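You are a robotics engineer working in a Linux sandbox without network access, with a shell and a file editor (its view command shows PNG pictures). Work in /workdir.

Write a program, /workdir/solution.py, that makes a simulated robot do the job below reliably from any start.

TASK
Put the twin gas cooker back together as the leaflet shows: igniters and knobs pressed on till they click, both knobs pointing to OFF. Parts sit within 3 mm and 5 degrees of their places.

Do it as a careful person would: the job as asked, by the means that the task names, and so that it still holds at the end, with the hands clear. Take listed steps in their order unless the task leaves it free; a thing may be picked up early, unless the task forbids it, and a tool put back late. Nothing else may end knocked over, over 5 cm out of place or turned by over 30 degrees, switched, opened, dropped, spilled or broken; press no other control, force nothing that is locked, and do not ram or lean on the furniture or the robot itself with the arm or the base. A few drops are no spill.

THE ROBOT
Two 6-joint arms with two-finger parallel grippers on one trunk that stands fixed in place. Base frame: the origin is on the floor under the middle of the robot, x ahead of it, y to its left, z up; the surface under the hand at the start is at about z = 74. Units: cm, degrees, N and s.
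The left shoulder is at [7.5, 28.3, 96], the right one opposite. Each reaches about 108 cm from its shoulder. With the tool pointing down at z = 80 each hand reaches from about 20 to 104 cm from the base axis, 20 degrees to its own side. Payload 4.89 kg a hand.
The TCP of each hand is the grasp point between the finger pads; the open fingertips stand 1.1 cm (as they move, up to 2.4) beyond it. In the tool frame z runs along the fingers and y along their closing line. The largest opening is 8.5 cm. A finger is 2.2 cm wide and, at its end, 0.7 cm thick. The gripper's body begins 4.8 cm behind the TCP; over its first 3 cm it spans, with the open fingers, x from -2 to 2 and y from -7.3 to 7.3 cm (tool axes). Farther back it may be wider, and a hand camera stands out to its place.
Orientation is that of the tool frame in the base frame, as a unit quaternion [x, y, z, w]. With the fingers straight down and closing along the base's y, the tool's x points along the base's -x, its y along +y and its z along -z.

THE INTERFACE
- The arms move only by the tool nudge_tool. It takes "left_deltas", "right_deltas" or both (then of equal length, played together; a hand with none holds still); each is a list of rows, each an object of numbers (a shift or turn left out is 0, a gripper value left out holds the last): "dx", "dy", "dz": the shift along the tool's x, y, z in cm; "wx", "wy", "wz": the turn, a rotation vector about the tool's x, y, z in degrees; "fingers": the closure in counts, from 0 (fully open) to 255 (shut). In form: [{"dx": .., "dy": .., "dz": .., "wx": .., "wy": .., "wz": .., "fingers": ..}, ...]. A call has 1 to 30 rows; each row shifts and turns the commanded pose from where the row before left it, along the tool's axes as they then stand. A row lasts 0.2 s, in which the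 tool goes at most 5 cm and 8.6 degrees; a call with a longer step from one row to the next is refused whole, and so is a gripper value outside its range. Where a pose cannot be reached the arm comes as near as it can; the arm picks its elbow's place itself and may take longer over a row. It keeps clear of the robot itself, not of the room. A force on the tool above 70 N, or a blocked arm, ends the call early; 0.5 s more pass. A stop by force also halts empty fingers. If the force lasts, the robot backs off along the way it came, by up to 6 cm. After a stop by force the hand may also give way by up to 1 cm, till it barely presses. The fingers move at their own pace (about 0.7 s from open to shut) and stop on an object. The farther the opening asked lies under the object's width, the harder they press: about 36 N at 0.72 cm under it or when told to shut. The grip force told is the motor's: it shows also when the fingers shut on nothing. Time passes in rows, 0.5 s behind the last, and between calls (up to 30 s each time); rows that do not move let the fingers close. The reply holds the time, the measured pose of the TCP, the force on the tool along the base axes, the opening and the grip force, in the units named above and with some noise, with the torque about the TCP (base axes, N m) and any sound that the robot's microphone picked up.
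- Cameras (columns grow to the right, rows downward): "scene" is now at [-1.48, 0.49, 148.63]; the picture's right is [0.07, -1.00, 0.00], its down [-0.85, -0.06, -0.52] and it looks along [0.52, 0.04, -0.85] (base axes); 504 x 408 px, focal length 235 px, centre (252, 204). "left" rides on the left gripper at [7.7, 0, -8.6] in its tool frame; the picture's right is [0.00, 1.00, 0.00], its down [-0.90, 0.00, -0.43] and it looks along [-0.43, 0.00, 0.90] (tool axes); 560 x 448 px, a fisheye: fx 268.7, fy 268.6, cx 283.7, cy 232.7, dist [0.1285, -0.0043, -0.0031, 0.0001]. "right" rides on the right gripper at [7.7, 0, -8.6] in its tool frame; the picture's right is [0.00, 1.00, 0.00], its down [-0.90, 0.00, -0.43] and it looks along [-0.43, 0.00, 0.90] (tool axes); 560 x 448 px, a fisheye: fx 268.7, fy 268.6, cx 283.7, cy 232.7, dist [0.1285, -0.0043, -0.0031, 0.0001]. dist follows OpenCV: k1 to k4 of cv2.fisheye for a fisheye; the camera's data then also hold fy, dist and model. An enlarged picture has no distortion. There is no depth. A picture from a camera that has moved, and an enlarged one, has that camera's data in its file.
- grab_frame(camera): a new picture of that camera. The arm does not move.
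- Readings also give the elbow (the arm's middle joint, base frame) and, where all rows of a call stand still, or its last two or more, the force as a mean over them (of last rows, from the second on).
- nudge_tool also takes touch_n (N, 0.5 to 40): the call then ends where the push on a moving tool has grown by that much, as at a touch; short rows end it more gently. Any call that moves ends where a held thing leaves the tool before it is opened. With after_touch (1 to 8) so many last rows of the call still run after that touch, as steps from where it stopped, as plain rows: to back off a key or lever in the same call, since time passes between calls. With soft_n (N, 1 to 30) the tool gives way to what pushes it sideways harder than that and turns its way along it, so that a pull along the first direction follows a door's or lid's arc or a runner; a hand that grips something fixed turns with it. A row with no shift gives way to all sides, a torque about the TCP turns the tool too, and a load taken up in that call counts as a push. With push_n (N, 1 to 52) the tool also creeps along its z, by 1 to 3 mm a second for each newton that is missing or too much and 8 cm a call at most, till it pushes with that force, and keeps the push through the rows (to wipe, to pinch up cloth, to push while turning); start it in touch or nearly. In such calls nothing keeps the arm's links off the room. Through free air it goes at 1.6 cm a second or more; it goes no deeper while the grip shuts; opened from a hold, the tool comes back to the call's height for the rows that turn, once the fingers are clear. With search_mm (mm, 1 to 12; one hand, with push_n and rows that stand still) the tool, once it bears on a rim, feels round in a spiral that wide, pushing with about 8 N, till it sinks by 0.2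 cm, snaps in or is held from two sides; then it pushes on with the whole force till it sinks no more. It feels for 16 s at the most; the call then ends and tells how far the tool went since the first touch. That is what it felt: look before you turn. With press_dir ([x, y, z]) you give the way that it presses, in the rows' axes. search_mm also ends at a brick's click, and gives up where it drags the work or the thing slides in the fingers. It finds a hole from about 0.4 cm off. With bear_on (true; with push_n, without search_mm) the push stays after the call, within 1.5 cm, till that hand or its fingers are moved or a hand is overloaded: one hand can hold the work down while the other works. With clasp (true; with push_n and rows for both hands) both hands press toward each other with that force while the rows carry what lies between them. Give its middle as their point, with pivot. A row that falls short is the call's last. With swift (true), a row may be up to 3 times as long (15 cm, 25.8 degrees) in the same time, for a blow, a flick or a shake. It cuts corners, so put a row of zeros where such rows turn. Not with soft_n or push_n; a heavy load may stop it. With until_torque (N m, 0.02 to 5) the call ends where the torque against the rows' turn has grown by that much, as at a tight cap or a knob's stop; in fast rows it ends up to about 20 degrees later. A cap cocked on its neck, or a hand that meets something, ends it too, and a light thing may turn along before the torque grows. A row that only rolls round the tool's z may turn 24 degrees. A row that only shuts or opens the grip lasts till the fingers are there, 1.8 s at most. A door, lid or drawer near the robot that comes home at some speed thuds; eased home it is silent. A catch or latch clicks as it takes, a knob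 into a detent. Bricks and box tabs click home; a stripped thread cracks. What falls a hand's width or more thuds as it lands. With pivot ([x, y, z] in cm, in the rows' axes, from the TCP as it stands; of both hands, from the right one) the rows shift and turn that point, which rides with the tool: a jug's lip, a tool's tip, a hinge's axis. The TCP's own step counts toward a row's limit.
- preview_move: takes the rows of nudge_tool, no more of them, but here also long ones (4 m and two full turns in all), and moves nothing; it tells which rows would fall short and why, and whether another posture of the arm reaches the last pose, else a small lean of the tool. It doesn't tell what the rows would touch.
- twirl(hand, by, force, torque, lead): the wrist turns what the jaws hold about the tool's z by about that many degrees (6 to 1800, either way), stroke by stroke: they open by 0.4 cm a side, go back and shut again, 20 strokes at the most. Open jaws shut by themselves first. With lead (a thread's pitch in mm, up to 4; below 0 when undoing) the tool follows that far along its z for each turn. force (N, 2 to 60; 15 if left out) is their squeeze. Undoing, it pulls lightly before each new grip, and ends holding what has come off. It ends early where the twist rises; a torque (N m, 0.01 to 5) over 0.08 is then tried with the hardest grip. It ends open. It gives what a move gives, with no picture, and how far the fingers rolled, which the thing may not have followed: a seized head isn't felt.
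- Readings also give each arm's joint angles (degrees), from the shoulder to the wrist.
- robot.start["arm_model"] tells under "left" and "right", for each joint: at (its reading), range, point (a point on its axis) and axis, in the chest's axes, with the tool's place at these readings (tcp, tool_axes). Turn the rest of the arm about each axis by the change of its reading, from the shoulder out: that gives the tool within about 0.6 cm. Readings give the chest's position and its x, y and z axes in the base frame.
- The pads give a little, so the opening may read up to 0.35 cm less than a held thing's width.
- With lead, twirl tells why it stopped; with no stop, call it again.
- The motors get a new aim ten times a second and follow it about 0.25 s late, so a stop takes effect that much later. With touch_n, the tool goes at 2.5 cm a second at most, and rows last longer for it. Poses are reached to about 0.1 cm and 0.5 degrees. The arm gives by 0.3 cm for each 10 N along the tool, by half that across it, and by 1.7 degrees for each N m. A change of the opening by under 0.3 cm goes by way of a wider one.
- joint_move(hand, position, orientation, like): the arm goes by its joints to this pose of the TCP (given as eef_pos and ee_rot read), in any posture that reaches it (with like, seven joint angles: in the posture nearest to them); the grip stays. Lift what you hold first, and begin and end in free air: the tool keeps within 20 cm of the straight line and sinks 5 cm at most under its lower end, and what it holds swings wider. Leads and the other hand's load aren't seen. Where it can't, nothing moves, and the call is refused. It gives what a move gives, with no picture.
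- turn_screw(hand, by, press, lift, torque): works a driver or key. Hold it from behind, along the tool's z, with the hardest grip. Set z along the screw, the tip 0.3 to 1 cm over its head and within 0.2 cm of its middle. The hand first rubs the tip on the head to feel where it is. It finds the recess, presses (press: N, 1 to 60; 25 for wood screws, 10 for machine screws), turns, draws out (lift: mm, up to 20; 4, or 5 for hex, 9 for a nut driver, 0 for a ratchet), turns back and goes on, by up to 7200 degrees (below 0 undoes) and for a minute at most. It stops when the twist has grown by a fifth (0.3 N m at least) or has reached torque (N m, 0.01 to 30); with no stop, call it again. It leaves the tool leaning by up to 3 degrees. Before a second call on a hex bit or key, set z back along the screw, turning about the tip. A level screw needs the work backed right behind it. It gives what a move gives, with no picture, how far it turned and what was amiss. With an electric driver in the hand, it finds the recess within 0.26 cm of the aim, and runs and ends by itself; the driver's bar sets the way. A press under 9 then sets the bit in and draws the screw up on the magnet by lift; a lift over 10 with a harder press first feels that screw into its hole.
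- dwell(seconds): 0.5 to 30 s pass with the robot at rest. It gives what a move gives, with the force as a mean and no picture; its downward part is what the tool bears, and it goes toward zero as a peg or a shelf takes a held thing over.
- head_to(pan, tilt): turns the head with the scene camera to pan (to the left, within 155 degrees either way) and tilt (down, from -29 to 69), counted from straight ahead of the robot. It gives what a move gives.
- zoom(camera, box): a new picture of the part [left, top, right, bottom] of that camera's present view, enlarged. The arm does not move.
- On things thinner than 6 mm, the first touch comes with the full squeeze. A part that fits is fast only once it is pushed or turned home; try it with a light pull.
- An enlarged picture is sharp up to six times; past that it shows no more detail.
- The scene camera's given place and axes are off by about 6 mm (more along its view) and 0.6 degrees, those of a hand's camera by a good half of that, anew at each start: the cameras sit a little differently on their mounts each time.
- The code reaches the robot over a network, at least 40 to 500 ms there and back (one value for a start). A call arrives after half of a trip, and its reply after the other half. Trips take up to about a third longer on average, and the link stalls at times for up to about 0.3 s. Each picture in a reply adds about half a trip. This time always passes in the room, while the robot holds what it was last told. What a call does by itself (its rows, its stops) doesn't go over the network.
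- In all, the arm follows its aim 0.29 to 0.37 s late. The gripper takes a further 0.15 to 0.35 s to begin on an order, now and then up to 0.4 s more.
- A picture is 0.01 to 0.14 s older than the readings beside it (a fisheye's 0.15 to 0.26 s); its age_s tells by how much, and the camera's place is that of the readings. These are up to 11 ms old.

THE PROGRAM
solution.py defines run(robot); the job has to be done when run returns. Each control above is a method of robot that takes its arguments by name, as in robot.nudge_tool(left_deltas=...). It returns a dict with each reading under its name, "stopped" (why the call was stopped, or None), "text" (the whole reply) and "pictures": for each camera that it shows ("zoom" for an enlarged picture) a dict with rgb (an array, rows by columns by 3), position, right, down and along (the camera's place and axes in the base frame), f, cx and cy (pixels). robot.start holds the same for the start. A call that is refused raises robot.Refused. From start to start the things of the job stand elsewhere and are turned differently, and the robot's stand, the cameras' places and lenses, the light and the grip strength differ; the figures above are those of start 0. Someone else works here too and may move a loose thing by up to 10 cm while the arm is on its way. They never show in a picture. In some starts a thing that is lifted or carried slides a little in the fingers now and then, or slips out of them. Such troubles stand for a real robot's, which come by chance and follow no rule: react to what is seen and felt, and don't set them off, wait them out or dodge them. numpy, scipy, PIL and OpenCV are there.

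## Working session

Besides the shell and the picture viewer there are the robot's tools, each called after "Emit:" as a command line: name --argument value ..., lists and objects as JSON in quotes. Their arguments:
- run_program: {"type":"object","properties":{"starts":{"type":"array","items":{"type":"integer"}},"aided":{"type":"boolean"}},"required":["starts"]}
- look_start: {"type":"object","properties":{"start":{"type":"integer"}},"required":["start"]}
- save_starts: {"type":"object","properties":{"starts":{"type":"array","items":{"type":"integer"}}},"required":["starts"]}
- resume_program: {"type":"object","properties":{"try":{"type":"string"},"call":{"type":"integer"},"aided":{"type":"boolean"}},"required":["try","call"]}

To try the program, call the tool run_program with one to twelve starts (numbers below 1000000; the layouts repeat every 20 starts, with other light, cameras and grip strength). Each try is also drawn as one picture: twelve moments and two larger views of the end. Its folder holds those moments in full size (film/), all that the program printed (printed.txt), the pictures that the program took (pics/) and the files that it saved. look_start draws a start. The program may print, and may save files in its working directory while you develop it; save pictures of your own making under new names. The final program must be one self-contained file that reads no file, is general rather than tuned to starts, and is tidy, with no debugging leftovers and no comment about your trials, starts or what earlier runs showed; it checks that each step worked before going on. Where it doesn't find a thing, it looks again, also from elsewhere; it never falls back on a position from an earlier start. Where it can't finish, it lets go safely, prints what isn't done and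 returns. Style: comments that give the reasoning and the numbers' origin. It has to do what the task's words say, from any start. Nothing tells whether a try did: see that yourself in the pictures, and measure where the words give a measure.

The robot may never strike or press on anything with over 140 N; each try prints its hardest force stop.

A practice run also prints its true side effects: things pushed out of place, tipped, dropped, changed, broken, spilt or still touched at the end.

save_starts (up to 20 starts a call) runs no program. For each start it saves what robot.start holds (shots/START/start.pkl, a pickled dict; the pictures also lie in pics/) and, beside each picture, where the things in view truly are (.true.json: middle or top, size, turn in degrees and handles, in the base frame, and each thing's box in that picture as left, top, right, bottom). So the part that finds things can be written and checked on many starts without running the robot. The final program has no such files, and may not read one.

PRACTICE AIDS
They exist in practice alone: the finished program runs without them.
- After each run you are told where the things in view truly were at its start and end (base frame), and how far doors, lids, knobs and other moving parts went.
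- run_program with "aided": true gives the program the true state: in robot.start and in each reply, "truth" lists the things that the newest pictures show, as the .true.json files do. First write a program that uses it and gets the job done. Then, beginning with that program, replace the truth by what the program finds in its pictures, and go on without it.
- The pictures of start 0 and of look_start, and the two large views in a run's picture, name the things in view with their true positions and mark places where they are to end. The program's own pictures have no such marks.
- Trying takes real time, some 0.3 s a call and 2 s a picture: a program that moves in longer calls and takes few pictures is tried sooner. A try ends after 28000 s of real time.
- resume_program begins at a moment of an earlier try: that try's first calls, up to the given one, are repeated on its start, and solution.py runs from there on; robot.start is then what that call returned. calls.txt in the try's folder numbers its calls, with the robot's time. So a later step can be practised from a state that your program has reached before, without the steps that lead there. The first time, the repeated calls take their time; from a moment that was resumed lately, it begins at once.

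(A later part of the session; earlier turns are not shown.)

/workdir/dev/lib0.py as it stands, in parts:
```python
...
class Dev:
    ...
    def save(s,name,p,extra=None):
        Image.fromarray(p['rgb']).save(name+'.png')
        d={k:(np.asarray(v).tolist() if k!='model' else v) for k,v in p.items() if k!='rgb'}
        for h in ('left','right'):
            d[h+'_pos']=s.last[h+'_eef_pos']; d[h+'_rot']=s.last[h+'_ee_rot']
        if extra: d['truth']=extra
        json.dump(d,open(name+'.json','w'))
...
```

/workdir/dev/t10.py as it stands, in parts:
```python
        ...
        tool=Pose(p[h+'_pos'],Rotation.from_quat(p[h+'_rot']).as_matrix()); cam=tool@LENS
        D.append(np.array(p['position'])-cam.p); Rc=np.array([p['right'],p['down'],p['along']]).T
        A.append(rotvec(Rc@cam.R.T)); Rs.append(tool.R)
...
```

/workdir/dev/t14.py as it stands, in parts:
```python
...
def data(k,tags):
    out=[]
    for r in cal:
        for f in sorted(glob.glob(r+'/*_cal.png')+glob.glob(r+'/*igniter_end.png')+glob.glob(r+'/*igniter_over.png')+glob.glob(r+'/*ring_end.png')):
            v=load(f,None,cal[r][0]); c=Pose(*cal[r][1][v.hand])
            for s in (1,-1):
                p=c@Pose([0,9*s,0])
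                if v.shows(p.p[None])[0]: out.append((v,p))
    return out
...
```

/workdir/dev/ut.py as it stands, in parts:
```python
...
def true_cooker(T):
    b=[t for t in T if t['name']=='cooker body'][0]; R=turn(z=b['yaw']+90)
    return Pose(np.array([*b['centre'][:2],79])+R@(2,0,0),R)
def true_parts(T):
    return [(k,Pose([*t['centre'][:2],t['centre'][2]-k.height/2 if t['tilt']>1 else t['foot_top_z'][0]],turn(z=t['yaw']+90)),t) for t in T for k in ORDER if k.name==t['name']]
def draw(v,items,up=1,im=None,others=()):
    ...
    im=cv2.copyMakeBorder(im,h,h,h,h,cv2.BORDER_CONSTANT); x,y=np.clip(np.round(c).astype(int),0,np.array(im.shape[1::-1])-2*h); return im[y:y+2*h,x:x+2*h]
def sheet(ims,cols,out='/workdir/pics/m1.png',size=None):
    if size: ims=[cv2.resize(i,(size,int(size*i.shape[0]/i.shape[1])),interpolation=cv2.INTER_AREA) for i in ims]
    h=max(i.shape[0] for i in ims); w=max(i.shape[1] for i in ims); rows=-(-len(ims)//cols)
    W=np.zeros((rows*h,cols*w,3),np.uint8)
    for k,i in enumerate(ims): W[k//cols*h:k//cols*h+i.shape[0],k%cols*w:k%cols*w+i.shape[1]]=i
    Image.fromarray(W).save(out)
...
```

```bash
mkdir -p /workdir/src; cd /workdir/src; cat > s1_geo.py <<'E'
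"""Puts the twin gas cooker together in the leaflet's order.

Everything is found by laying the outlines of simple shapes over the pictures. The hand cameras
are first set right on the cooker's jets and spindles. Then each part is looked at closely,
picked up, looked at again in the fingers, lowered till it touches, pushed home and checked.
Lengths are in cm, angles in degrees and forces in N.
"""
from dataclasses import dataclass

import cv2
import numpy as np
from scipy.spatial.transform import Rotation

# ---------------------------------------------------------------- poses

UP = np.array([0.0, 0.0, 1.0])
DOWN = np.diag([-1.0, 1.0, -1.0])  # the tool with its fingers down, closing along the base's y


def turn(x=0.0, y=0.0, z=0.0):
    return Rotation.from_rotvec([x, y, z], degrees=True).as_matrix()


def rotvec(R):
    return Rotation.from_matrix(R).as_rotvec(degrees=True)


def unit(v):
    return v / np.maximum(np.linalg.norm(v, axis=-1, keepdims=True), 1e-9)


def wrap(angle):
    return (angle + 180) % 360 - 180


def heading(R):
    """The turn of a tool or part about the vertical, read from its y axis."""
    return np.degrees(np.arctan2(-R[0, 1], R[1, 1]))


def tilt(R):
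    """The angle between a part's axis and the vertical."""
    return np.degrees(np.arccos(np.clip(R[2, 2], -1, 1)))


def circle(radius, z=0.0, count=12):
    a = np.arange(count) * 2 * np.pi / count
    return np.c_[radius * np.cos(a), radius * np.sin(a), np.full(count, z)]


def grid(step, *reach):
    """Shifts a step apart, up to the given reach either way along x, y and, if given, z."""
    axes = [step * np.arange(-round(r / step), round(r / step) + 1) for r in (*reach, 0)[:3]]
    return np.stack(np.meshgrid(*axes), -1).reshape(-1, 3)


class Pose:
    """A frame. Called on points it maps them out of itself, and a @ b chains two frames."""

    def __init__(self, p=(0, 0, 0), R=None):
        self.p = np.array(p, float)
        self.R = np.eye(3) if R is None else R

    def __matmul__(self, other):
        return Pose(self(other.p), self.R @ other.R)

    def __call__(self, points):
        return np.asarray(points) @ self.R.T + self.p

    def inv(self):
        return Pose(-self.p @ self.R, self.R.T)

    def raised(self, dz):
        return Pose(self.p + dz * UP, self.R)

    def turned(self, x=0.0, y=0.0, z=0.0, about=(0, 0, 0)):
        """Turned about one of its own points and its own axes."""
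        R = turn(x, y, z)
        return self @ Pose(about - R @ about, R)

    def changed(self, change, about=(0, 0, 0)):
        """Shifted by the first three numbers and turned by the last three, in its own axes."""
        return (self @ Pose(change[:3])).turned(*change[3:], about=about)


def blend(a, b, t):
    """The pose a fraction t of the way from a to b."""
    return Pose(a.p + t * (b.p - a.p), a.R @ turn(*t * rotvec(a.R.T @ b.R)))


def apart(a, b):
    """The distance between two poses, seen from above."""
    return np.linalg.norm((a.p - b.p)[:2])


# ---------------------------------------------------------------- the hand

# The hand camera's place and axes in the tool frame, from the robot's description.
LENS = Pose([7.68, 0, -8.56], turn(y=-25.5) @ turn(z=90))


def tip_depth(width):
    """How far the fingertips stand beyond the TCP: they swing on links 5.7 cm long, from 1.1 cm
    when open to 2.4 cm when shut."""
    return 1.1 + 0.942 * (np.sqrt(5.7 ** 2 - (width / 2 - 0.5) ** 2) - 4.3)


def gripper_boxes(width):
    """What the fingers, their links and the palm hide from the hand's own camera."""
    tip, gap = tip_depth(width), width / 2
    half = [((-1.15, gap + 0.02, tip - 4), (1.15, gap + 0.85, tip + 0.05)),
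            ((-1.15, gap + 0.02, tip - 4), (1.15, gap + 1.5, tip - 0.6)),
            ((-2, gap - 0.1, -8), (2, gap + 3, tip - 3.6)),
            ((-2, 0, -8), (2, 7.3, tip - 5.8))]
    return np.array(half + [((a[0], -b[1], a[2]), (b[0], -a[1], b[2])) for a, b in half])


def hand_points(width):
    """Points on the outside of the hand, in the tool frame, to keep clear of other things."""
    tip, gap = tip_depth(width), width / 2
    finger = [(x, gap + y, tip - z) for x in (-1.1, 0, 1.1)
              for y, z in ((0, 0), (0.8, 0), (1.4, 1), (1.5, 2.5))]
    links = [(x, y, z) for x in (-2, 0, 2)
             for y, z in ((gap + 1, tip - 4), (gap + 3, tip - 4), (6.3 + gap / 4, -6))]
    camera = [(x, y, z) for x in (-6, 6.3, 8.2, 10) for y in (0, 1.6) for z in (-8.2, -11.5)]
    half = np.array(finger + links + camera)
    wrist = [circle(r, z) for r, z in ((3.8, -4.8), (4, -12), (6, -20))]
    return np.vstack([half, half * (1, -1, 1), *wrist])


# ---------------------------------------------------------------- shapes


def behind_boxes(points, eye, boxes):
    """Which points have one of the boxes (low corner, high corner) between them and the eye."""
    ray = eye - points + 1e-9
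    ends = (boxes[:, :, None] - points) / ray
    enter, leave = ends.min(1).max(-1), ends.max(1).min(-1)
    return (np.maximum(enter, 0) < np.minimum(leave, 1)).any(0)


class Shape:
    """A thing in its own frame. Its bulk is made of upright tubes (x, y, inner radius, outer
    radius, low z, high z) and boxes; its edges are level rims (x, y, radius, z) and straight
    lines. The spots are points of it that have the named colour."""

    def __init__(self, tubes=(), rims=(), lines=(), boxes=(), colour=None, spots=None):
        self.tubes, self.rims, self.lines = tubes, rims, list(lines)
        self.boxes = np.reshape(boxes, (-1, 2, 3))
        self.colour, self.spots = colour, spots

    def hides(self, points, eye):
        hit = behind_boxes(points, eye, self.boxes)
        ray = eye - points + 1e-9
        skin = 0.06  # so that a rim isn't hidden by the tube that it lies on
        for x, y, inner, outer, low, high in self.tubes:
            start, flat = points[:, :2] - (x, y), ray[:, :2]
            ends = (np.array([[low + skin], [high - skin]]) - points[:, 2]) / ray[:, 2]
            enter, leave = np.maximum(ends.min(0), 0), np.minimum(ends.max(0), 1)
            nearest = np.clip(-(start * flat).sum(1) / (flat * flat).sum(1), enter, leave)
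            r = [np.linalg.norm(start + t[:, None] * flat, axis=1) for t in (nearest, enter, leave)]
            hit |= (enter < leave) & (r[0] < outer - skin) & (np.maximum(r[1], r[2]) > inner + skin)
        return hit

    def distance(self, points):
        """From the bulk to the nearest of the points."""
        gaps = [np.linalg.norm(points - np.clip(points, *box), axis=1) for box in self.boxes]
        for x, y, inner, outer, low, high in self.tubes:
            r, z = np.hypot(points[:, 0] - x, points[:, 1] - y), points[:, 2]
            gaps.append(np.hypot(r - np.clip(r, inner, outer), z - np.clip(z, low, high)))
        return np.min(gaps)

    def surface(self):
        """Points on the bulk's corners, about 1 cm apart."""
        rims = [circle(outer, z, max(12, int(6 * outer))) + (x, y, 0)
                for x, y, _, outer, *heights in self.tubes for z in heights]
        corners = [np.stack(np.meshgrid(*box.T), -1).reshape(-1, 3) for box in self.boxes]
        return np.vstack(rims + corners)

    def outline(self, eye, spacing):
        """Points on the edges that the eye sees, and the edges' directions there."""
        points, along, lines = [], [], list(self.lines)
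        for x, y, r, z in self.rims:
            around = circle(1, 0, int(np.clip(2 * np.pi * r / spacing, 16, 96)))
            points.append((x, y, z) + r * around)
            along.append(np.cross(UP, around))
        for x, y, _, r, *heights in self.tubes:  # a tube's sides show where sight grazes them
            far, bearing = np.hypot(eye[0] - x, eye[1] - y), np.arctan2(eye[1] - y, eye[0] - x)
            if far > 1.2 * r:
                for a in bearing + np.array([1, -1]) * np.arccos(r / far):
                    lines.append([(x + r * np.cos(a), y + r * np.sin(a), z) for z in heights])
        for a, b in np.reshape(lines, (-1, 2, 3)):
            count = int(min(np.linalg.norm(np.cross(b - a, unit(eye - a))) / spacing, 24))
            points.append(a + (np.arange(count)[:, None] + 0.5) / max(count, 1) * (b - a))
            along.append(np.tile(unit(b - a), (count, 1)))
        points, along = np.vstack(points), np.vstack(along)
        seen = ~self.hides(points, eye)
        return points[seen], along[seen]


E
cat > s2_things.py <<'E'
# ---------------------------------------------------------------- the cooker and its parts
# All sizes were measured in close pictures and by touch. A part's frame has its origin in the
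# middle of its foot. The cooker's lies on its top between the jets, with x toward its back.


def lathe(tubes, rims, **more):
    return Shape([(0, 0, *tube) for tube in tubes], [(0, 0, *rim) for rim in rims], **more)


def twice(items):
    """The tubes or rims of the left burner, together with those of the right."""
    return [(x, side * y, *rest) for x, y, *rest in items for side in (1, -1)]


def oblong(x0, x1, y, z0, z1=None):
    """The four sides of an oblong that spans from -y to y and may slope from z0 to z1."""
    z1 = z0 if z1 is None else z1
    corners = [(x0, -y, z0), (x1, -y, z1), (x1, y, z1), (x0, y, z0)]
    return list(zip(corners, corners[1:] + corners[:1]))


# Jets, igniter pins, and spindles with their dark collars: each has one plain outline.
MARKS = Shape(twice([(0, 9, 0, 0.85, 0, 1.3), (0, 4.7, 0, 0.23, 0, 0.85),
                     (-11.3, 9, 0, 0.28, 0, 0.95)]),
              twice([(0, 9, 0.85, 1.3), (0, 9, 0.85, 0), (-11.3, 9, 0.7, 0.1)]))
# The whole cooker adds the raised ring round each burner and the top's bevelled border.
COOKER = Shape(MARKS.tubes + twice([(0, 9, 5.79, 6.12, 0, 0.6)]),
               MARKS.rims + twice([(0, 9, 5.79, 0.6), (0, 9, 6.11, 0.6), (0, 9, 5.77, 0.04),
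                                   (0, 9, 6.32, 0.03)]),
               oblong(-14.85, 8.85, 17.85, 0), [((-15, -18, -5), (9, 18, -0.2))])
COOKER_HEIGHT = 5.0
# The leaflet leans back from its front foot, where its frame lies.
LEAFLET_FACE = Shape(lines=oblong(0, 13.35, 21, 0, 26.5))
LEAFLET = Shape(boxes=[((1.67 * k, -21, 0), (19.3, 21, 3.3 * (k + 1))) for k in range(8)])


@dataclass(eq=False)
class Kind:
    name: str
    shape: Shape
    radius: float
    height: float
    seat: tuple  # of the left one, in the cooker's frame
    lead: float  # how far above its seat it first meets what guides it
    grip: float  # the width between the pads
    tips: float  # the fingertips' height over its foot
    wall: float = 0.0  # too wide for the fingers, it is pinched by its wall at this radius
    clicks: bool = False


IGNITER = Kind(
    'spark igniter',
    lathe([(0, 0.74, 0, 0.95), (0, 0.6, 0.95, 2.4), (0, 0.1, 2.6, 3.1)],
          [(0.73, 0.04), (0.74, 0.95), (0.6, 2.4), (0.42, 2.63)],
          colour='pale', spots=circle(0.35, 2.3)),
    radius=0.75, height=3.1, seat=(0, 4.7, 0), lead=0.9, grip=1.5, tips=0.5, clicks=True)
BASE = Kind(
    'burner base',
    lathe([(0.93, 2.58, 0, 1.79), (0.93, 1.4, 1.79, 2.43)],
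          [(2.58, 0), (2.58, 1.79), (1.49, 1.83), (1.37, 2.43), (0.93, 2.43)],
          colour='pale', spots=circle(2, 1.7)),
    radius=2.6, height=2.4, seat=(0, 9, 0), lead=1.4, grip=5.2, tips=0.5)
RING = Kind(
    'flame ring',
    lathe([(1.53, 2.38, 0, 1.08), (1.53, 1.88, 1.08, 1.73)],
          [(2.38, 0.05), (2.38, 1.08), (1.99, 1.13), (1.87, 1.73), (1.53, 1.73)],
          colour='brass', spots=np.vstack([circle(r, 1.1) for r in (1.6, 1.95, 2.3)])),
    radius=2.4, height=1.7, seat=(0, 9, 1.8), lead=0.6, grip=4.8, tips=0.2)
CAP = Kind(
    'burner cap',
    lathe([(0, 2.68, 0, 0.95)], [(2.7, 0.05), (2.66, 0.95)], colour='dark', spots=circle(1.8, 0.9)),
    radius=2.7, height=1.15, seat=(0, 9, 2.9), lead=0.6, grip=5.4, tips=0.15)
GUARD = Kind(  # bare steel that mirrors the table, so it has no colour of its own
    'wind guard',
    lathe([(6.45, 6.6, 0, 5.2)], [(6.44, 5.2), (6.61, 5.22), (6.6, 0.03)]),
    radius=6.6, height=5.2, seat=(0, 9, 0), lead=0.6, grip=0.3, tips=3.0, wall=6.55)
PAN = Kind(
    'crepe pan',
    lathe([(7.61, 7.97, 0.7, 2.5), (0, 7.97, 0.7, 1.25), (0, 6.3, 0, 0.7)],
          [(7.97, 2.5), (7.61, 2.5)], colour='dark', spots=circle(5, 1.25)),
    radius=8.0, height=2.5, seat=(0, 9, 4.5), lead=0.7, grip=0.5, tips=1.3, wall=7.78)
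KNOB = Kind(  # held by its bar, whose white stripe lies along x and so points to OFF when seated
    'gas knob',
    lathe([(0, 1.7, 0, 0.85), (0, 1.53, 0.85, 1.22)], [(1.7, 0.05), (1.7, 0.85), (1.53, 1.22)],
          lines=oblong(-1.45, 1.45, 0.45, 2.55) + oblong(0.3, 1.4, 0.14, 2.6),
          boxes=[((-1.4, -0.4, 1.2), (1.4, 0.4, 2.5))], colour='red', spots=circle(1.2, 0.9)),
    radius=1.7, height=2.6, seat=(-11.3, 9, 0.2), lead=0.75, grip=1.0, tips=1.4, clicks=True)
ORDER = [IGNITER, BASE, RING, CAP, GUARD, PAN, KNOB]  # the leaflet's


E
cat > s3_see.py <<'E'
# ---------------------------------------------------------------- pictures


class View:
    """A picture with its camera's pose and, for a hand camera, the hand's pose and opening."""

    def __init__(self, picture, camera, tool=None, width=None):
        self.rgb = picture['rgb'].astype(np.float32)
        self.camera, self.tool, self.width = camera, tool, width
        self.f = np.array([picture['f'], picture.get('fy', picture['f'])])
        self.centre = np.array([picture['cx'], picture['cy']]) - 0.5  # counted from pixel middles
        self.dist = picture.get('dist')
        self.zoom = max(1.0, (self.f[0] / 270) ** 0.5)  # edges are wider in an enlarged picture
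        self.gradients = {}
        # Shares of the three channels don't change with the light. The table's red lies 0.1 of
        # their sum under its green, that of steel and black paint 0.02 over it.
        red, green, blue = np.moveaxis(self.rgb, -1, 0)
        total = red + green + blue + 15
        self.redness, yellow = (red - green) / total, (green - blue) / total
        table = self.redness < -0.06
        grey = (self.redness > -0.05) & (self.redness < 0.09) & (yellow < 0.1)
        light = total / np.median(total[table] if table.any() else total)
        self.colours = {'table': table, 'pale': grey & (light > 0.8), 'dark': grey & (light < 1),
                        'brass': (self.redness > -0.02) & (yellow > 0.09),
                        'red': (self.redness > 0.1) & (yellow < 0.13)}

    def pixels(self, q):
        """Where points, given in the camera's frame, lie in the picture."""
        if self.dist is None:
            return q[..., :2] / np.maximum(q[..., 2:], 1e-3) * self.f + self.centre
        r = np.hypot(q[..., 0], q[..., 1]) + 1e-9
        angle = np.arctan2(r, q[..., 2])
        bent = angle * np.polyval([*self.dist[::-1], 1], angle * angle)
        return q[..., :2] * (bent / r)[..., None] * self.f + self.centre

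    def project(self, points):
        return self.pixels(self.camera.inv()(points))

    def shows(self, points, others=()):
        """Which points are in the picture and hidden by neither the hand nor the other things."""
        px = self.project(points)
        seen = np.all((px > 2) & (px < np.array(self.rgb.shape[1::-1]) - 3), -1)
        if self.tool is not None:
            back = self.tool.inv()
            seen &= ~behind_boxes(back(points), back(self.camera.p), gripper_boxes(self.width))
        for shape, pose in others:
            back = pose.inv()
            seen &= ~shape.hides(back(points), back(self.camera.p))
        return seen

    def outline(self, shape, pose, others=()):
        """The shape's edge points that show here, three pixels apart, with their directions (both
        in its own frame), and what share of its outline that is."""
        eye = pose.inv()(self.camera.p)
        points, along = shape.outline(eye, 3 * np.linalg.norm(eye) / self.f[0])
        seen = self.shows(pose(points), others)
        return points[seen], along[seen], seen.sum() / max(len(seen), 1)

    def coloured(self, colour, points):
        """The share of the points (along the last axis but one) that have the colour."""
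        return sample(self.colours[colour].astype(np.float32), self.project(points)).mean((-1, -2))

    def edge(self, px, normal, blur):
        """The squared gradient at the pixels: what runs across an edge with that normal less what
        runs along it, and all of it. The root of the brightness evens out light and shade."""
        if blur not in self.gradients:
            image = cv2.GaussianBlur(np.sqrt(self.rgb + 4), (0, 0), blur)
            x, y = (cv2.Sobel(image, cv2.CV_32F, *way, scale=1 / 8) for way in ((1, 0), (0, 1)))
            self.gradients[blur] = np.dstack([g.sum(2) for g in (x * x - y * y, 2 * x * y,
                                                                 x * x + y * y)])
        a, b, total = np.moveaxis(sample(self.gradients[blur], px), -1, 0)
        x, y = np.moveaxis(normal, -1, 0)
        return a * (x * x - y * y) + b * 2 * x * y, total

    def nearest_edges(self, px, normal, reach):
        """How far along its normal each pixel's edge lies, within reach, and how steep it is."""
        steps = np.arange(-reach - 0.5, reach + 0.51, 0.5)
        across, _ = self.edge(px[:, None] + steps[:, None] * normal[:, None], normal[:, None],
                              0.7 * self.zoom)
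        steep = np.sqrt(np.maximum(across, 0))
        before, here, after = steep[:, :-2], steep[:, 1:-1], steep[:, 2:]
        worth = (here >= before) * (here > after) * here * np.exp(-1.4 * (steps[1:-1] / reach) ** 2)
        best = np.arange(len(px)), worth.argmax(1)
        a, b, c = before[best], here[best], after[best]
        fraction = 0.25 * (a - c) / np.minimum(a - 2 * b + c, -1e-9)  # the top of a parabola
        found = worth[best] > 0
        return (steps[1:-1][best[1]] + fraction) * found, b * found


def sample(image, px):
    """The image's channels at the pixels. OpenCV wants these laid out as a picture."""
    flat = px.reshape(-1, 2).astype(np.float32)
    block = np.resize(flat, (-(-len(flat) // 256), 256, 2))
    out = cv2.remap(image, block, None, cv2.INTER_LINEAR, borderMode=cv2.BORDER_REPLICATE)
    return out.reshape(block.size // 2, -1)[:len(flat)].reshape(*px.shape[:-1], -1)


def normals(px, ahead):
    return unit(ahead - px)[..., ::-1] * (-1, 1)


def likeness(shape, pose, views, shifts=np.zeros((1, 3)), others=(), blur=1.0):
    """How well the views show the shape at the pose, for each shift of it: 1 if all of its outline
    lies on edges that run its way, about 0 by chance. Near views count most."""
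    total, weights, most = np.zeros(len(shifts)), 1e-9, 0
    for view in views:
        points, along, share = view.outline(shape, pose, others)
        if len(points) < 8:
            continue
        some = np.linspace(0, len(points) - 1, min(len(points), 120)).astype(int)
        points, ahead = pose(points[some]), pose(points[some] + 0.01 * along[some])
        normal = normals(view.project(points), view.project(ahead))
        across, steep = view.edge(view.project(points + shifts[:, None]), normal, blur * view.zoom)
        grain = 0.004 / (blur * view.zoom) ** 2  # fainter gradients are the camera's noise
        score = (across / (steep + grain)).mean(1)
        if shape.colour:  # glare and shade may take the colour out of half the spots
            spots = pose(shape.spots)
            spots = spots[view.shows(spots, others)]
            if len(spots):
                score *= np.minimum(2 * view.coloured(shape.colour, spots + shifts[:, None]), 1)
        weight = share / np.sum((view.camera.p - pose.p) ** 2)
        total, weights, most = total + weight * score, weights + weight, max(most, share)
    return total / weights * min(2.5 * most, 1)


def search(shape, poses, views, shifts, others=(), blur=1.0):
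    """Each of the poses at its best shift, with its likeness; the best come first."""
    found = []
    for pose in poses:
        scores = likeness(shape, pose, views, shifts, others, blur)
        found.append((scores.max(), Pose(pose.p + shifts[scores.argmax()], pose.R)))
    return sorted(found, key=lambda item: -item[0])


def refine(shape, pose, views, spread, others=(), about=(0, 0, 0), reaches=(4, 3, 2, 1.5)):
    """Draws the outline onto the nearest edges by least squares, within ever fewer pixels.

    `spread` says how far the pose may be off along and about its own axes; six more numbers say
    the same of the camera on its mount. Returns the better pose and the mount's error."""
    spread = np.r_[spread, np.zeros(12 - len(spread))]
    free, change = np.flatnonzero(spread), np.zeros(12)
    stiffness = spread[free] ** -2.0

    def project(view, change, points):
        camera = view.camera.changed(change[6:])
        return view.pixels((camera.inv() @ pose.changed(change[:6], about))(points))

    for reach in reaches:
        slopes, gaps, trust = [np.zeros((0, len(free)))], [[]], [[]]
        for view in views:
            points, along, _ = view.outline(shape, pose.changed(change[:6], about), others)
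            if len(points):
                px = project(view, change, points)
                normal = normals(px, project(view, change, points + 0.01 * along))
                gap, steep = view.nearest_edges(px, normal, reach * view.zoom)
                moved = [project(view, change + 0.01 * np.eye(12)[i], points) - px for i in free]
                slopes.append((100 * np.array(moved) * normal).sum(-1).T / view.zoom)
                gaps.append(gap / view.zoom)
                trust.append(steep ** 2 / (steep ** 2 + (0.12 / view.zoom) ** 2))
        slopes, gaps, trust = np.vstack(slopes), np.concatenate(gaps), np.concatenate(trust)
        step = np.zeros(len(free))
        for scale in reach * np.array([0.6, 0.4, 0.3, 0.3]):  # stray edges lose their say
            # Neighbouring points err together, so each counts as if good to two pixels only.
            weight = trust / (1 + ((gaps - slopes @ step) / scale) ** 2) ** 2 / 4
            step = np.linalg.solve((slopes.T * weight) @ slopes + np.diag(stiffness),
                                   (slopes.T * weight) @ gaps - stiffness * change[free])
        change[free] += step
    return pose.changed(change[:6], about), change[6:]


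def settle(kind, pose, views, spread, others=(), about=(0, 0, 0)):
    """The exact pose of a part that is known to within a few pixels, with its likeness."""
    if kind is KNOB:
        turns = [pose.turned(z=angle) for angle in range(-90, 90, 10)]
        pose = search(kind.shape, turns, views, grid(0.15, 0.3, 0.3), others)[0][1]
        ends = [(x, 0, 2.6) for x in (0.5, 0.85, 1.2)]
        lead = [sample(view.redness, view.project(end(ends))).mean()
                for view in views for end in (pose, pose.turned(z=180))]
        if sum(lead[::2]) > sum(lead[1::2]):  # the pointer is at the whiter end of the bar
            pose = pose.turned(z=180)
        spread = (*spread[:5], 5)
    pose, _ = refine(kind.shape, pose, views, spread, others, about)
    return likeness(kind.shape, pose, views, others=others)[0], pose


E
cd ../dev; cat > u2.py <<'E'
import json,glob,os,sys,time,pickle
from PIL import Image
for _f in ('s1_geo','s2_things','s3_see'): exec(compile(open('/workdir/src/'+_f+'.py').read(),_f,'exec'))
cal=pickle.load(open('/workdir/dev/cal3.pkl','rb'))
def load(name,hand=None,mounts=None,width=8.5):
    name=name[:-4] if name.endswith('.png') else name
    p=json.load(open(name+'.json')); p['rgb']=np.array(Image.open(name+'.png').convert('RGB'))
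    hand=p.get('hand',hand)
    if hand=='scene':
        v=View(p,Pose(p['position'],np.array([p['right'],p['down'],p['along']]).T))
    else:
        tool=Pose(p[hand+'_pos'],Rotation.from_quat(p[hand+'_rot']).as_matrix())
        v=View(p,(tool@LENS).changed(np.array(p['mount']) if 'mount' in p else np.array(mounts[hand]) if mounts else np.zeros(6)),tool,p.get('width',width))
    v.truth=p.get('truth'); v.raw=p; v.hand=hand; v.name=name
    return v
def true_cooker(T):
    b=[t for t in T if t['name']=='cooker body'][0]; R=turn(z=b['yaw']+90)
    return Pose(np.array([*b['centre'][:2],79])+R@(2,0,0),R)
def true_parts(T):
    return [(k,Pose([*t['centre'][:2],t['centre'][2]-k.height/2 if t['tilt']>1 else t['foot_top_z'][0]],turn(z=t['yaw']+90)),t) for t in T for k in ORDER if k.name==t['name']]
def draw(v,items,up=1,others=()):
    im=cv2.resize((255*(v.rgb/255)**.7).astype(np.uint8),None,fx=up,fy=up,interpolation=cv2.INTER_CUBIC)
    for shape,pose in items:
        P,T,_=v.outline(shape,pose,others)
        for q in v.project(pose(P)): cv2.circle(im,tuple(int(round(c*16)) for c in (q+0.5)*up-0.5),14,(255,0,255),-1,shift=4)
    return im
def crop(im,c,h):
    im=cv2.copyMakeBorder(im,h,h,h,h,cv2.BORDER_CONSTANT); x,y=np.clip(np.round(c).astype(int),0,np.array(im.shape[1::-1])-2*h); return im[y:y+2*h,x:x+2*h]
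def sheet(ims,cols,out='/workdir/pics/m1.png',size=None):
    if size: ims=[cv2.resize(i,(size,int(size*i.shape[0]/i.shape[1])),interpolation=cv2.INTER_AREA) for i in ims]
    h=max(i.shape[0] for i in ims); w=max(i.shape[1] for i in ims); rows=-(-len(ims)//cols)
    W=np.zeros((rows*h,cols*w,3),np.uint8)
    for k,i in enumerate(ims): W[k//cols*h:k//cols*h+i.shape[0],k%cols*w:k%cols*w+i.shape[1]]=i
    Image.fromarray(W).save(out)
np.set_printoptions(precision=2,suppress=True,linewidth=200)
E
cat > t15.py <<'E'
from u2 import *
print(LENS.R.T)
for r in list(cal)[:int(sys.argv[1])]:
    V=[load(f,None,cal[r][0]) for f in sorted(glob.glob(r+'/*_survey.png'))[:2]]; c=true_cooker(V[0].truth); t0=time.time()
    T={(k.name,*p.p.round(1)):(k,p) for v in V for k,p,t in true_parts(v.truth)}.values()
    others=[(COOKER,c)]; line=r[-3:]
    for kind in ORDER:
        tiles=[Pose(p+(55,0,74)) for p in grid(5,40,75)]
        def table(pose,m):
            ring=pose(circle(kind.radius+m)); sh=[(v,v.shows(ring,others)) for v in V]
            return max([v.coloured('table',ring[s])*s.mean() for v,s in sh if s.any()],default=0)
        tiles=[t for t in tiles if table(t,3)>.2]
        res=[]
        for s,p in search(kind.shape,tiles,V,grid(.35,2.5,2.5),others,1.2)[:10]:
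            s2,q=settle(kind,p,V,(.5,.5,0,0,0),others)
            if all(apart(q,b)>kind.radius for a,b,_ in res) and table(q,1.2)>.3: res.append((s2,q,s))
        res.sort(key=lambda a:-a[0]); good=[];bad=[]
        for s,q,s0 in res:
            e=min([(apart(q,p),abs(wrap(heading(q.R)-heading(p.R)))) for k,p in T if k is kind],default=(9,0))
            (good if e[0]<.5 else bad).append('%.2f'%s+('(%.2f%s)'%(e[0],',%d'%e[1] if kind is KNOB else '') if e[0]<.5 else ''))
        line+=' | '+kind.name.split()[1][:3]+' '+' '.join(good)+' x'+''.join(bad[:1])
    print(line,'%.0fs'%(time.time()-t0),flush=True)
E
python t15.py 12
```

```text
[[ 0.    1.    0.  ]
 [-0.9   0.   -0.43]
 [-0.43  0.    0.9 ]]
201 | ign 0.75(0.14) 0.63(0.08) x0.44 | bas 0.86(0.05) 0.82(0.18) x0.58 | rin 0.90(0.03) 0.87(0.09) x0.30 | cap 0.98(0.06) 0.93(0.14) x0.37 | gua 0.91(0.24) 0.86(0.39) x0.95 | pan 0.99(0.07) 0.97(0.14) x | kno 0.74(0.11,0) 0.71(0.13,0) x0.00 25s
202 | ign 0.62(0.11) 0.60(0.09) x0.33 | bas  x0.42 | rin 0.85(0.22) 0.83(0.43) x0.24 | cap 0.97(0.16) 0.91(0.03) x0.00 | gua 0.89(0.21) 0.87(0.42) x0.89 | pan 0.96(0.08) x0.65 | kno 0.73(0.21,5) x0.28 22s
203 | ign 0.62(0.18) 0.57(0.15) x0.51 | bas 0.83(0.10) 0.82(0.11) x0.42 | rin 0.86(0.17) 0.84(0.42) x0.30 | cap 0.92(0.24) x0.39 | gua 0.83(0.23) x0.82 | pan 0.98(0.31) x0.59 | kno 0.82(0.04,8) 0.77(0.15,1) x0.00 24s
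204 | ign 0.77(0.12) 0.70(0.19) x0.35 | bas 0.84(0.18) 0.82(0.14) x0.83 | rin 0.83(0.09) 0.46(0.29) x0.38 | cap 0.95(0.18) 0.93(0.18) x0.00 | gua 0.86(0.06) 0.82(0.25) x0.88 | pan 0.97(0.07) 0.96(0.16) x0.30 | kno 0.78(0.22,1) 0.77(0.19,2) x0.00 22s
205 | ign 0.62(0.21) 0.59(0.13) x0.62 | bas 0.84(0.15) 0.83(0.12) x0.46 | rin 0.82(0.17) x0.80 | cap 0.98(0.12) 0.95(0.19) x0.00 | gua 0.89(0.15) 0.87(0.17) x0.88 | pan 0.98(0.07) 0.96(0.21) x0.58 | kno 0.80(0.08,2) 0.77(0.20,0) x0.00 21s
207 | ign 0.85(0.20) 0.49(0.19) x0.34 | bas 0.83(0.20) 0.78(0.05) x0.37 | rin 0.91(0.21) 0.88(0.18) x0.41 | cap 0.95(0.14) x0.39 | gua 0.93(0.31) 0.83(0.28) x0.92 | pan 0.98(0.28) 0.98(0.20) x0.51 | kno 0.80(0.20,5) 0.78(0.17,4) x0.13 22s
208 | ign 0.61(0.17) x0.61 | bas 0.84(0.13) 0.82(0.14) x0.80 | rin 0.82(0.21) 0.70(0.45) x0.22 | cap 0.98(0.13) 0.96(0.24) x0.61 | gua 0.93(0.19) 0.87(0.41) x0.88 | pan 0.99(0.18) 0.97(0.07) x0.65 | kno 0.80(0.19,0) 0.76(0.17,0) x0.18 23s
210 | ign 0.78(0.09) 0.70(0.14) x0.39 | bas  x0.33 | rin 0.82(0.37) x0.83 | cap 0.97(0.20) 0.95(0.14) x0.53 | gua 0.91(0.12) 0.87(0.40) x | pan 0.98(0.15) 0.94(0.07) x0.60 | kno 0.81(0.12,6) 0.74(0.20,1) x0.24 19s
212 | ign 0.66(0.05) 0.58(0.09) x0.39 | bas 0.82(0.08) x0.49 | rin 0.82(0.10) 0.81(0.10) x0.08 | cap 0.99(0.19) 0.97(0.08) x0.40 | gua 0.90(0.06) 0.88(0.25) x0.93 | pan 0.98(0.26) 0.96(0.21) x0.44 | kno 0.82(0.08,4) 0.79(0.10,0) x0.00 23s
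214 | ign 0.62(0.06) 0.60(0.07) x0.55 | bas 0.88(0.11) 0.83(0.07) x0.66 | rin 0.88(0.09) x0.43 | cap 0.99(0.09) 0.99(0.12) x0.40 | gua 0.92(0.27) 0.82(0.24) x0.78 | pan 0.99(0.17) x0.58 | kno 0.83(0.10,7) 0.82(0.11,3) x0.29 25s
216 | ign 0.60(0.10) x0.61 | bas 0.84(0.09) 0.72(0.10) x0.56 | rin 0.87(0.09) 0.80(0.11) x0.36 | cap 0.98(0.05) 0.94(0.15) x0.00 | gua 0.89(0.16) 0.85(0.31) x0.90 | pan 0.98(0.34) x0.59 | kno 0.83(0.05,6) 0.78(0.14,2) x0.00 24s
219 | ign 0.72(0.15) 0.53(0.07) x0.53 | bas 0.83(0.08) 0.81(0.08) x0.84 | rin 0.82(0.20) 0.01(0.15) x0.11 | cap 0.96(0.06) 0.96(0.14) x0.40 | gua 0.92(0.19) 0.78(0.33) x0.91 | pan 0.97(0.21) 0.95(0.09) x | kno 0.77(0.12,11) 0.77(0.03,7) x0.22 24s
```

```bash
cd /workdir/dev; cat > t16.py <<'E'
from u2 import *
out={}
for r in cal:
    fs=sorted(glob.glob(r+'/*_survey.png'))[:2]+sorted(glob.glob(r+'/*_cal.png')+glob.glob(r+'/*igniter_end.png'))
    vs=[load(f) for f in fs]; M={};C={}
    for h in ('left','right'):
        V=[v for v in vs if v.hand==h]; c=true_cooker(V[0].truth)
        c,m=refine(MARKS,c,V,[2,2,0,0,0,3,.25,.25,.45,.3,.3,.3],reaches=(12,10,8,6,4,3,2,2))
        for v in V: v.camera=v.camera.changed(m)
        c,m2=refine(COOKER,c,V,[2,2,0,0,0,3,.25,.25,.45,.3,.3,.3],reaches=(2,1.5,1.5))
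        M[h]=(m+m2).tolist(); C[h]=(c.p,c.R)
        print(r[-3:],h[0],c.p-true_cooker(V[0].truth).p,m,m2,np.array([likeness(COOKER,c,[v])[0] for v in V]))
    out[r]=(M,C)
pickle.dump(out,open('cal3.pkl','wb'))
E
python t16.py; cat >> t15.py <<'E'
E
python - <<'E'
s=open('/workdir/dev/t15.py').read()
s=s.replace("if e[0]<.5 else ''))","if e[0]<.5 else '@%s %.1f'%min([(k.name.split()[1],apart(q,p)) for k,p in T],key=lambda a:a[1])))")
open('/workdir/dev/t15.py','w').write(s)
E
python -m cProfile -s cumtime t15.py 4 | head -40 | cut -c1-330
```

```text
201 l [ 0.06 -0.03  0.  ] [-0.05  0.03 -0.16  0.19 -0.17 -0.14] [ 0.05  0.05 -0.02  0.11 -0.1  -0.01] [0.85 0.95 0.91 0.92 0.9 ]
201 r [ 0.02 -0.05  0.  ] [-0.07 -0.12 -0.73  0.07  0.09 -0.19] [-0.01 -0.01 -0.01 -0.02  0.03  0.07] [0.84 0.93 0.93 0.92 0.88]
202 l [0.09 0.06 0.  ] [-0.04 -0.2   0.15  0.33 -0.33 -0.13] [ 0.04  0.04 -0.01  0.07 -0.1  -0.17] [0.88 0.94 0.94 0.93]
202 r [ 0.06 -0.01  0.  ] [ 0.01 -0.04 -0.55 -0.08  0.05  0.02] [-0.03 -0.05 -0.02 -0.11  0.05  0.04] [0.85 0.93 0.92 0.93]
203 l [-0.03  0.03  0.  ] [-0.1   0.17  0.18 -0.47  0.01 -0.15] [ 0.04 -0.02  0.   -0.05 -0.08  0.03] [0.86 0.95 0.94 0.95 0.91 0.92]
203 r [-0.03  0.06  0.  ] [ 0.04 -0.21 -0.73  0.12 -0.05 -0.11] [ 0.02 -0.01 -0.04 -0.01 -0.03  0.06] [0.87 0.92 0.95 0.94]
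204 l [0.01 0.01 0.  ] [-0.19  0.04 -0.37  0.04 -0.2  -0.43] [ 0.02  0.03 -0.01  0.07 -0.05 -0.08] [0.83 0.93 0.95 0.93 0.91]
204 r [0.02 0.01 0.  ] [ 0.09  0.02 -0.05 -0.15  0.15 -0.04] [-0.06 -0.04  0.04 -0.09  0.12 -0.02] [0.87 0.94 0.95 0.94 0.91]
205 l [0.01 0.03 0.  ] [-0.05  0.31  0.2  -0.29  0.03 -0.22] [ 0.03 -0.02  0.02 -0.05 -0.07  0.01] [0.86 0.95 0.95 0.96 0.93]
205 r [ 0.02 -0.01  0.  ] [-0.17  0.22  0.05 -0.   -0.01  0.18] [-0.02 -0.    0.02  0.03  0.04  0.1 ] [0.85 0.94 0.95 0.94 0.93]
207 l [-0.02  0.    0.  ] [-0.1   0.05  0.03  0.04  0.22  0.17] [ 0.02  0.   -0.01  0.   -0.03  0.02] [0.9  0.95 0.96 0.95 0.89 0.87]
207 r [-0.03  0.01  0.  ] [-0.04  0.25  0.33 -0.19 -0.2  -0.26] [-0.    0.03 -0.    0.04  0.01 -0.04] [0.86 0.93 0.96 0.93]
208 l [-0.04 -0.    0.  ] [ 0.22  0.04  0.6  -0.06 -0.18  0.12] [ 0.06 -0.02  0.01 -0.04 -0.11  0.02] [0.82 0.94 0.94 0.94 0.9  0.93]
208 r [-0.04 -0.    0.  ] [ 0.3  -0.42  0.1   0.32  0.12  0.27] [ 0.04  0.05 -0.08  0.11 -0.05  0.07] [0.84 0.94 0.94 0.93]
210 l [0.03 0.01 0.  ] [ 0.09  0.18  0.67 -0.18 -0.1  -0.15] [ 0.05 -0.01  0.02 -0.02 -0.09  0.01] [0.87 0.95 0.95 0.95 0.92]
210 r [0.02 0.   0.  ] [-0.07  0.17  0.23  0.08 -0.12 -0.02] [ 0.01  0.02 -0.01  0.04 -0.02  0.04] [0.87 0.94 0.92 0.93 0.92]
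212 l [ 0.   -0.04  0.  ] [-0.08 -0.09 -0.51 -0.18 -0.11  0.02] [ 0.01 -0.06  0.   -0.11 -0.03 -0.05] [0.88 0.96 0.96 0.94 0.89]
212 r [-0.01 -0.06  0.  ] [ 0.01  0.14  0.39  0.12 -0.1   0.28] [-0.    0.03  0.01  0.07  0.03  0.08] [0.87 0.94 0.95 0.92 0.89]
214 l [ 0.02 -0.    0.  ] [-0.19  0.02 -0.41  0.21 -0.27 -0.09] [ 0.01  0.03 -0.02  0.07 -0.04 -0.04] [0.86 0.95 0.94 0.94 0.89]
214 r [ 0.01 -0.01  0.  ] [-0.1   0.25  0.18 -0.02  0.08  0.17] [-0.02  0.03  0.02  0.07  0.04  0.1 ] [0.87 0.95 0.95 0.94 0.92]
216 l [-0.01  0.01  0.  ] [-0.12  0.22 -0.46 -0.41 -0.24  0.21] [ 0.08 -0.02 -0.01 -0.07 -0.13  0.15] [0.87 0.94 0.94 0.93 0.91]
216 r [-0.   -0.03  0.  ] [ 0.18 -0.08 -0.06  0.24  0.08 -0.09] [ 0.   -0.   -0.    0.03  0.02  0.06] [0.85 0.95 0.95 0.93 0.92]
219 l [0.01 0.05 0.  ] [-0.13  0.01 -0.32  0.14 -0.43 -0.02] [ 0.06  0.03 -0.    0.06 -0.12  0.03] [0.83 0.93 0.95 0.95 0.93]
219 r [-0.01  0.01  0.  ] [ 0.02  0.01 -0.29  0.14  0.05  0.1 ] [-0.02 -0.01 -0.01 -0.01  0.03  0.08] [0.82 0.91 0.93 0.93 0.88]
[[ 0.    1.    0.  ]
 [-0.9   0.   -0.43]
 [-0.43  0.    0.9 ]]
201 | ign 0.76(0.15) 0.63(0.07) x0.42@cap 1.5 | bas 0.86(0.09) 0.82(0.14) x0.58@ring 0.2 | rin 0.90(0.03) 0.86(0.09) x0.31@knob 0.4 | cap 0.93(0.14) 0.92(0.05) x0.38@guard 12.3 | gua 0.86(0.35) x0.96@pan 0.9 | pan 0.99(0.08) 0.97(0.13) x0.52@igniter 14.5 | kno 0.75(0.13,0) 0.71(0.16,0) x0.08@base 22.3 27s
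202 | ign 0.62(0.14) 0.59(0.14) x0.33@guard 6.9 | bas  x0.43@knob 0.2 | rin 0.83(0.08) x0.82@ring 0.6 | cap 0.97(0.10) 0.95(0.03) x0.00@pan 16.9 | gua 0.91(0.33) 0.88(0.40) x0.90@pan 1.3 | pan 0.96(0.03) x0.63@pan 1.6 | kno 0.77(0.15,5) x0.08@ring 26.8 26s
203 | ign 0.60(0.14) 0.57(0.10) x0.36@cap 2.2 | bas 0.83(0.05) 0.82(0.03) x0.35@knob 0.0 | rin 0.85(0.08) 0.83(0.07) x0.33@knob 0.2 | cap 0.93(0.18) x0.34@pan 17.0 | gua 0.82(0.16) x0.90@pan 1.2 | pan 0.98(0.26) x0.60@pan 2.1 | kno 0.82(0.04,8) 0.81(0.06,7) x0.00@cap 31.8 26s
204 | ign 0.80(0.07) 0.69(0.16) x0.35@guard 6.5 | bas 0.83(0.13) 0.80(0.08) x0.83@ring 0.0 | rin 0.83(0.05) 0.42(0.33) x0.41@knob 0.4 | cap 0.95(0.04) 0.93(0.08) x0.44@guard 21.5 | gua 0.87(0.15) 0.85(0.18) x0.86@pan 1.5 | pan 0.97(0.08) 0.96(0.09) x | kno 0.78(0.13,2) 0.76(0.08,2) x0.00@pan 19.8 33s
         59156852 function calls (59141313 primitive calls) in 113.514 seconds

   Ordered by: cumulative time

   ncalls  tottime  percall  cumtime  percall filename:lineno(function)
    402/1    0.005    0.000  113.515  113.515 {built-in method builtins.exec}
        1    0.095    0.095  113.515  113.515 t15.py:1(<module>)
     9296    3.876    0.000   78.918    0.008 s3_see:102(likeness)
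       68    0.095    0.001   77.140    1.134 s3_see:126(search)
    20832    0.435    0.000   50.599    0.002 s3_see:51(outline)
    61369    1.388    0.000   48.183    0.001 s3_see:39(shows)
    82201   18.773    0.000   41.317    0.001 s1_geo:152(hides)
    20832    4.426    0.000   30.311    0.001 s1_geo:180(outline)
    14951    0.268    0.000   26.073    0.002 t15.py:9(table)
   128735    0.302    0.000   16.704    0.000 s3_see:36(project)
      280    0.007    0.000   15.600    0.056 s3_see:171(settle)
  1979382    7.351    0.000   13.486    0.000 _linalg.py:2623(norm)
   135283    9.483    0.000   13.093    0.000 s3_see:27(pixels)
  4886261   12.046    0.000   12.046    0.000 {method 'reduce' of 'numpy.ufunc' objects}
   185104    3.234    0.000   10.715    0.000 numeric.py:1556(cross)
    29367    0.112    0.000    7.772    0.000 s3_see:59(coloured)
      280    0.200    0.001    7.383    0.026 s3_see:135(refine)
   583688    1.974    0.000    7.319    0.000 numeric.py:1482(moveaxis)
   143570    2.794    0.000    6.903    0.000 s1_geo:134(behind_boxes)
    14184    1.531    0.000    5.448    0.000 s3_see:63(edge)
    43711    0.432    0.000    4.619    0.000 s3_see:90(sample)
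    85071    1.202    0.000    4.566    0.000 s1_geo:46(circle)
  1167376    2.817    0.000    4.431    0.000 numeric.py:1420(normalize_axis_tuple)
   512020    4.270    0.000    4.350    0.000 s1_geo:67(__call__)
   135283    2.549    0.000    3.581    0.000 _polynomial_impl.py:711(polyval)
  1087507    0.590    0.000    3.456    0.000 {method 'sum' of 'numpy.ndarray' objects}
   819656    0.501    0.000    3.263    0.000 {method 'min' of 'numpy.ndarray' objects}
   602628    0.903    0.000    3.195    0.000 fromnumeric.py:2241(clip)
```

```bash
cd /workdir/dev; cat > t17.py <<'E'
from u2 import *
ims=[]
for n in ('202','210','219'):
    r=glob.glob('../runs/011_start'+n)[0]
    for f in sorted(glob.glob(r+'/*_survey.png'))[:2]:
        v=load(f,None,cal[r][0]); im=cv2.resize(v.rgb.astype(np.uint8),None,fx=1.4,fy=1.4,interpolation=cv2.INTER_CUBIC); line=n+v.hand[0]
        for k,p,t in true_parts(v.truth):
            if v.outline(k.shape,p)[2]<.4 or np.linalg.norm(p.p-v.camera.p)>62: continue
            s,q=settle(k,p,[v],(.5,.5,0,0,0)); line+=' %s%s %.2f'%(k.name.split()[1][:3],(q.p-p.p)[:2],s)
            cv2.putText(im,k.name.split()[1][:3],tuple((v.project(p.p)*1.4+(12,-12)).astype(int)),0,.4,(255,255,0))
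        print(line); ims.append(im)
sheet(ims,2)
E
python t17.py
```

```text
202l bas[ 0.04 -0.08] 0.85 rin[ 0.03 -0.08] 0.84 cap[-0.09 -0.01] 0.98 gua[ 0.09 -0.15] 0.89 pan[-0.01 -0.02] 0.96 ign[ 0.04 -0.12] 0.61 kno[-0.01 -0.02] 0.82 ign[-0.  -0.1] 0.55 kno[ 0.17 -0.03] 0.76
202r bas[-0.09 -0.04] 0.79 rin[-0.08 -0.03] 0.90 cap[-0.01  0.03] 0.97 gua[-0.07  0.08] 0.79 pan[-0.07  0.03] 0.97
210l bas[-0.09 -0.04] 0.83 rin[-0.05 -0.07] 0.85 cap[-0.08 -0.06] 0.97 gua[-0.07 -0.06] 0.92 pan[-0.09 -0.01] 0.99 kno[-0.13 -0.05] 0.81 ign[-0.04 -0.04] 0.70 kno[-0.05 -0.08] 0.84
210r bas[-0.03  0.03] 0.82 rin[-0.07 -0.01] 0.90 cap[0.02 0.13] 0.96 gua[0.02 0.21] 0.89 pan[-0.04 -0.01] 0.95 ign[-0.05  0.04] 0.80 kno[ 0.15 -0.17] 0.81
219l bas[-0.1  -0.05] 0.83 rin[-0.15  0.  ] 0.00 cap[-0.07  0.02] 0.95 gua[ 0.05 -0.13] 0.91 pan[-0.19  0.04] 0.98 ign[-0.13 -0.03] 0.70 kno[-0.09 -0.1 ] 0.78 ign[-0.07 -0.06] 0.59
219r bas[ 0.12 -0.07] 0.85 rin[-0.09 -0.04] 0.87 cap[0.01 0.01] 0.98 gua[-0.   0.2] 0.75 pan[-0.01 -0.03] 0.94 ign[ 0.06 -0.02] 0.59 kno[0.09 0.01] 0.75
```

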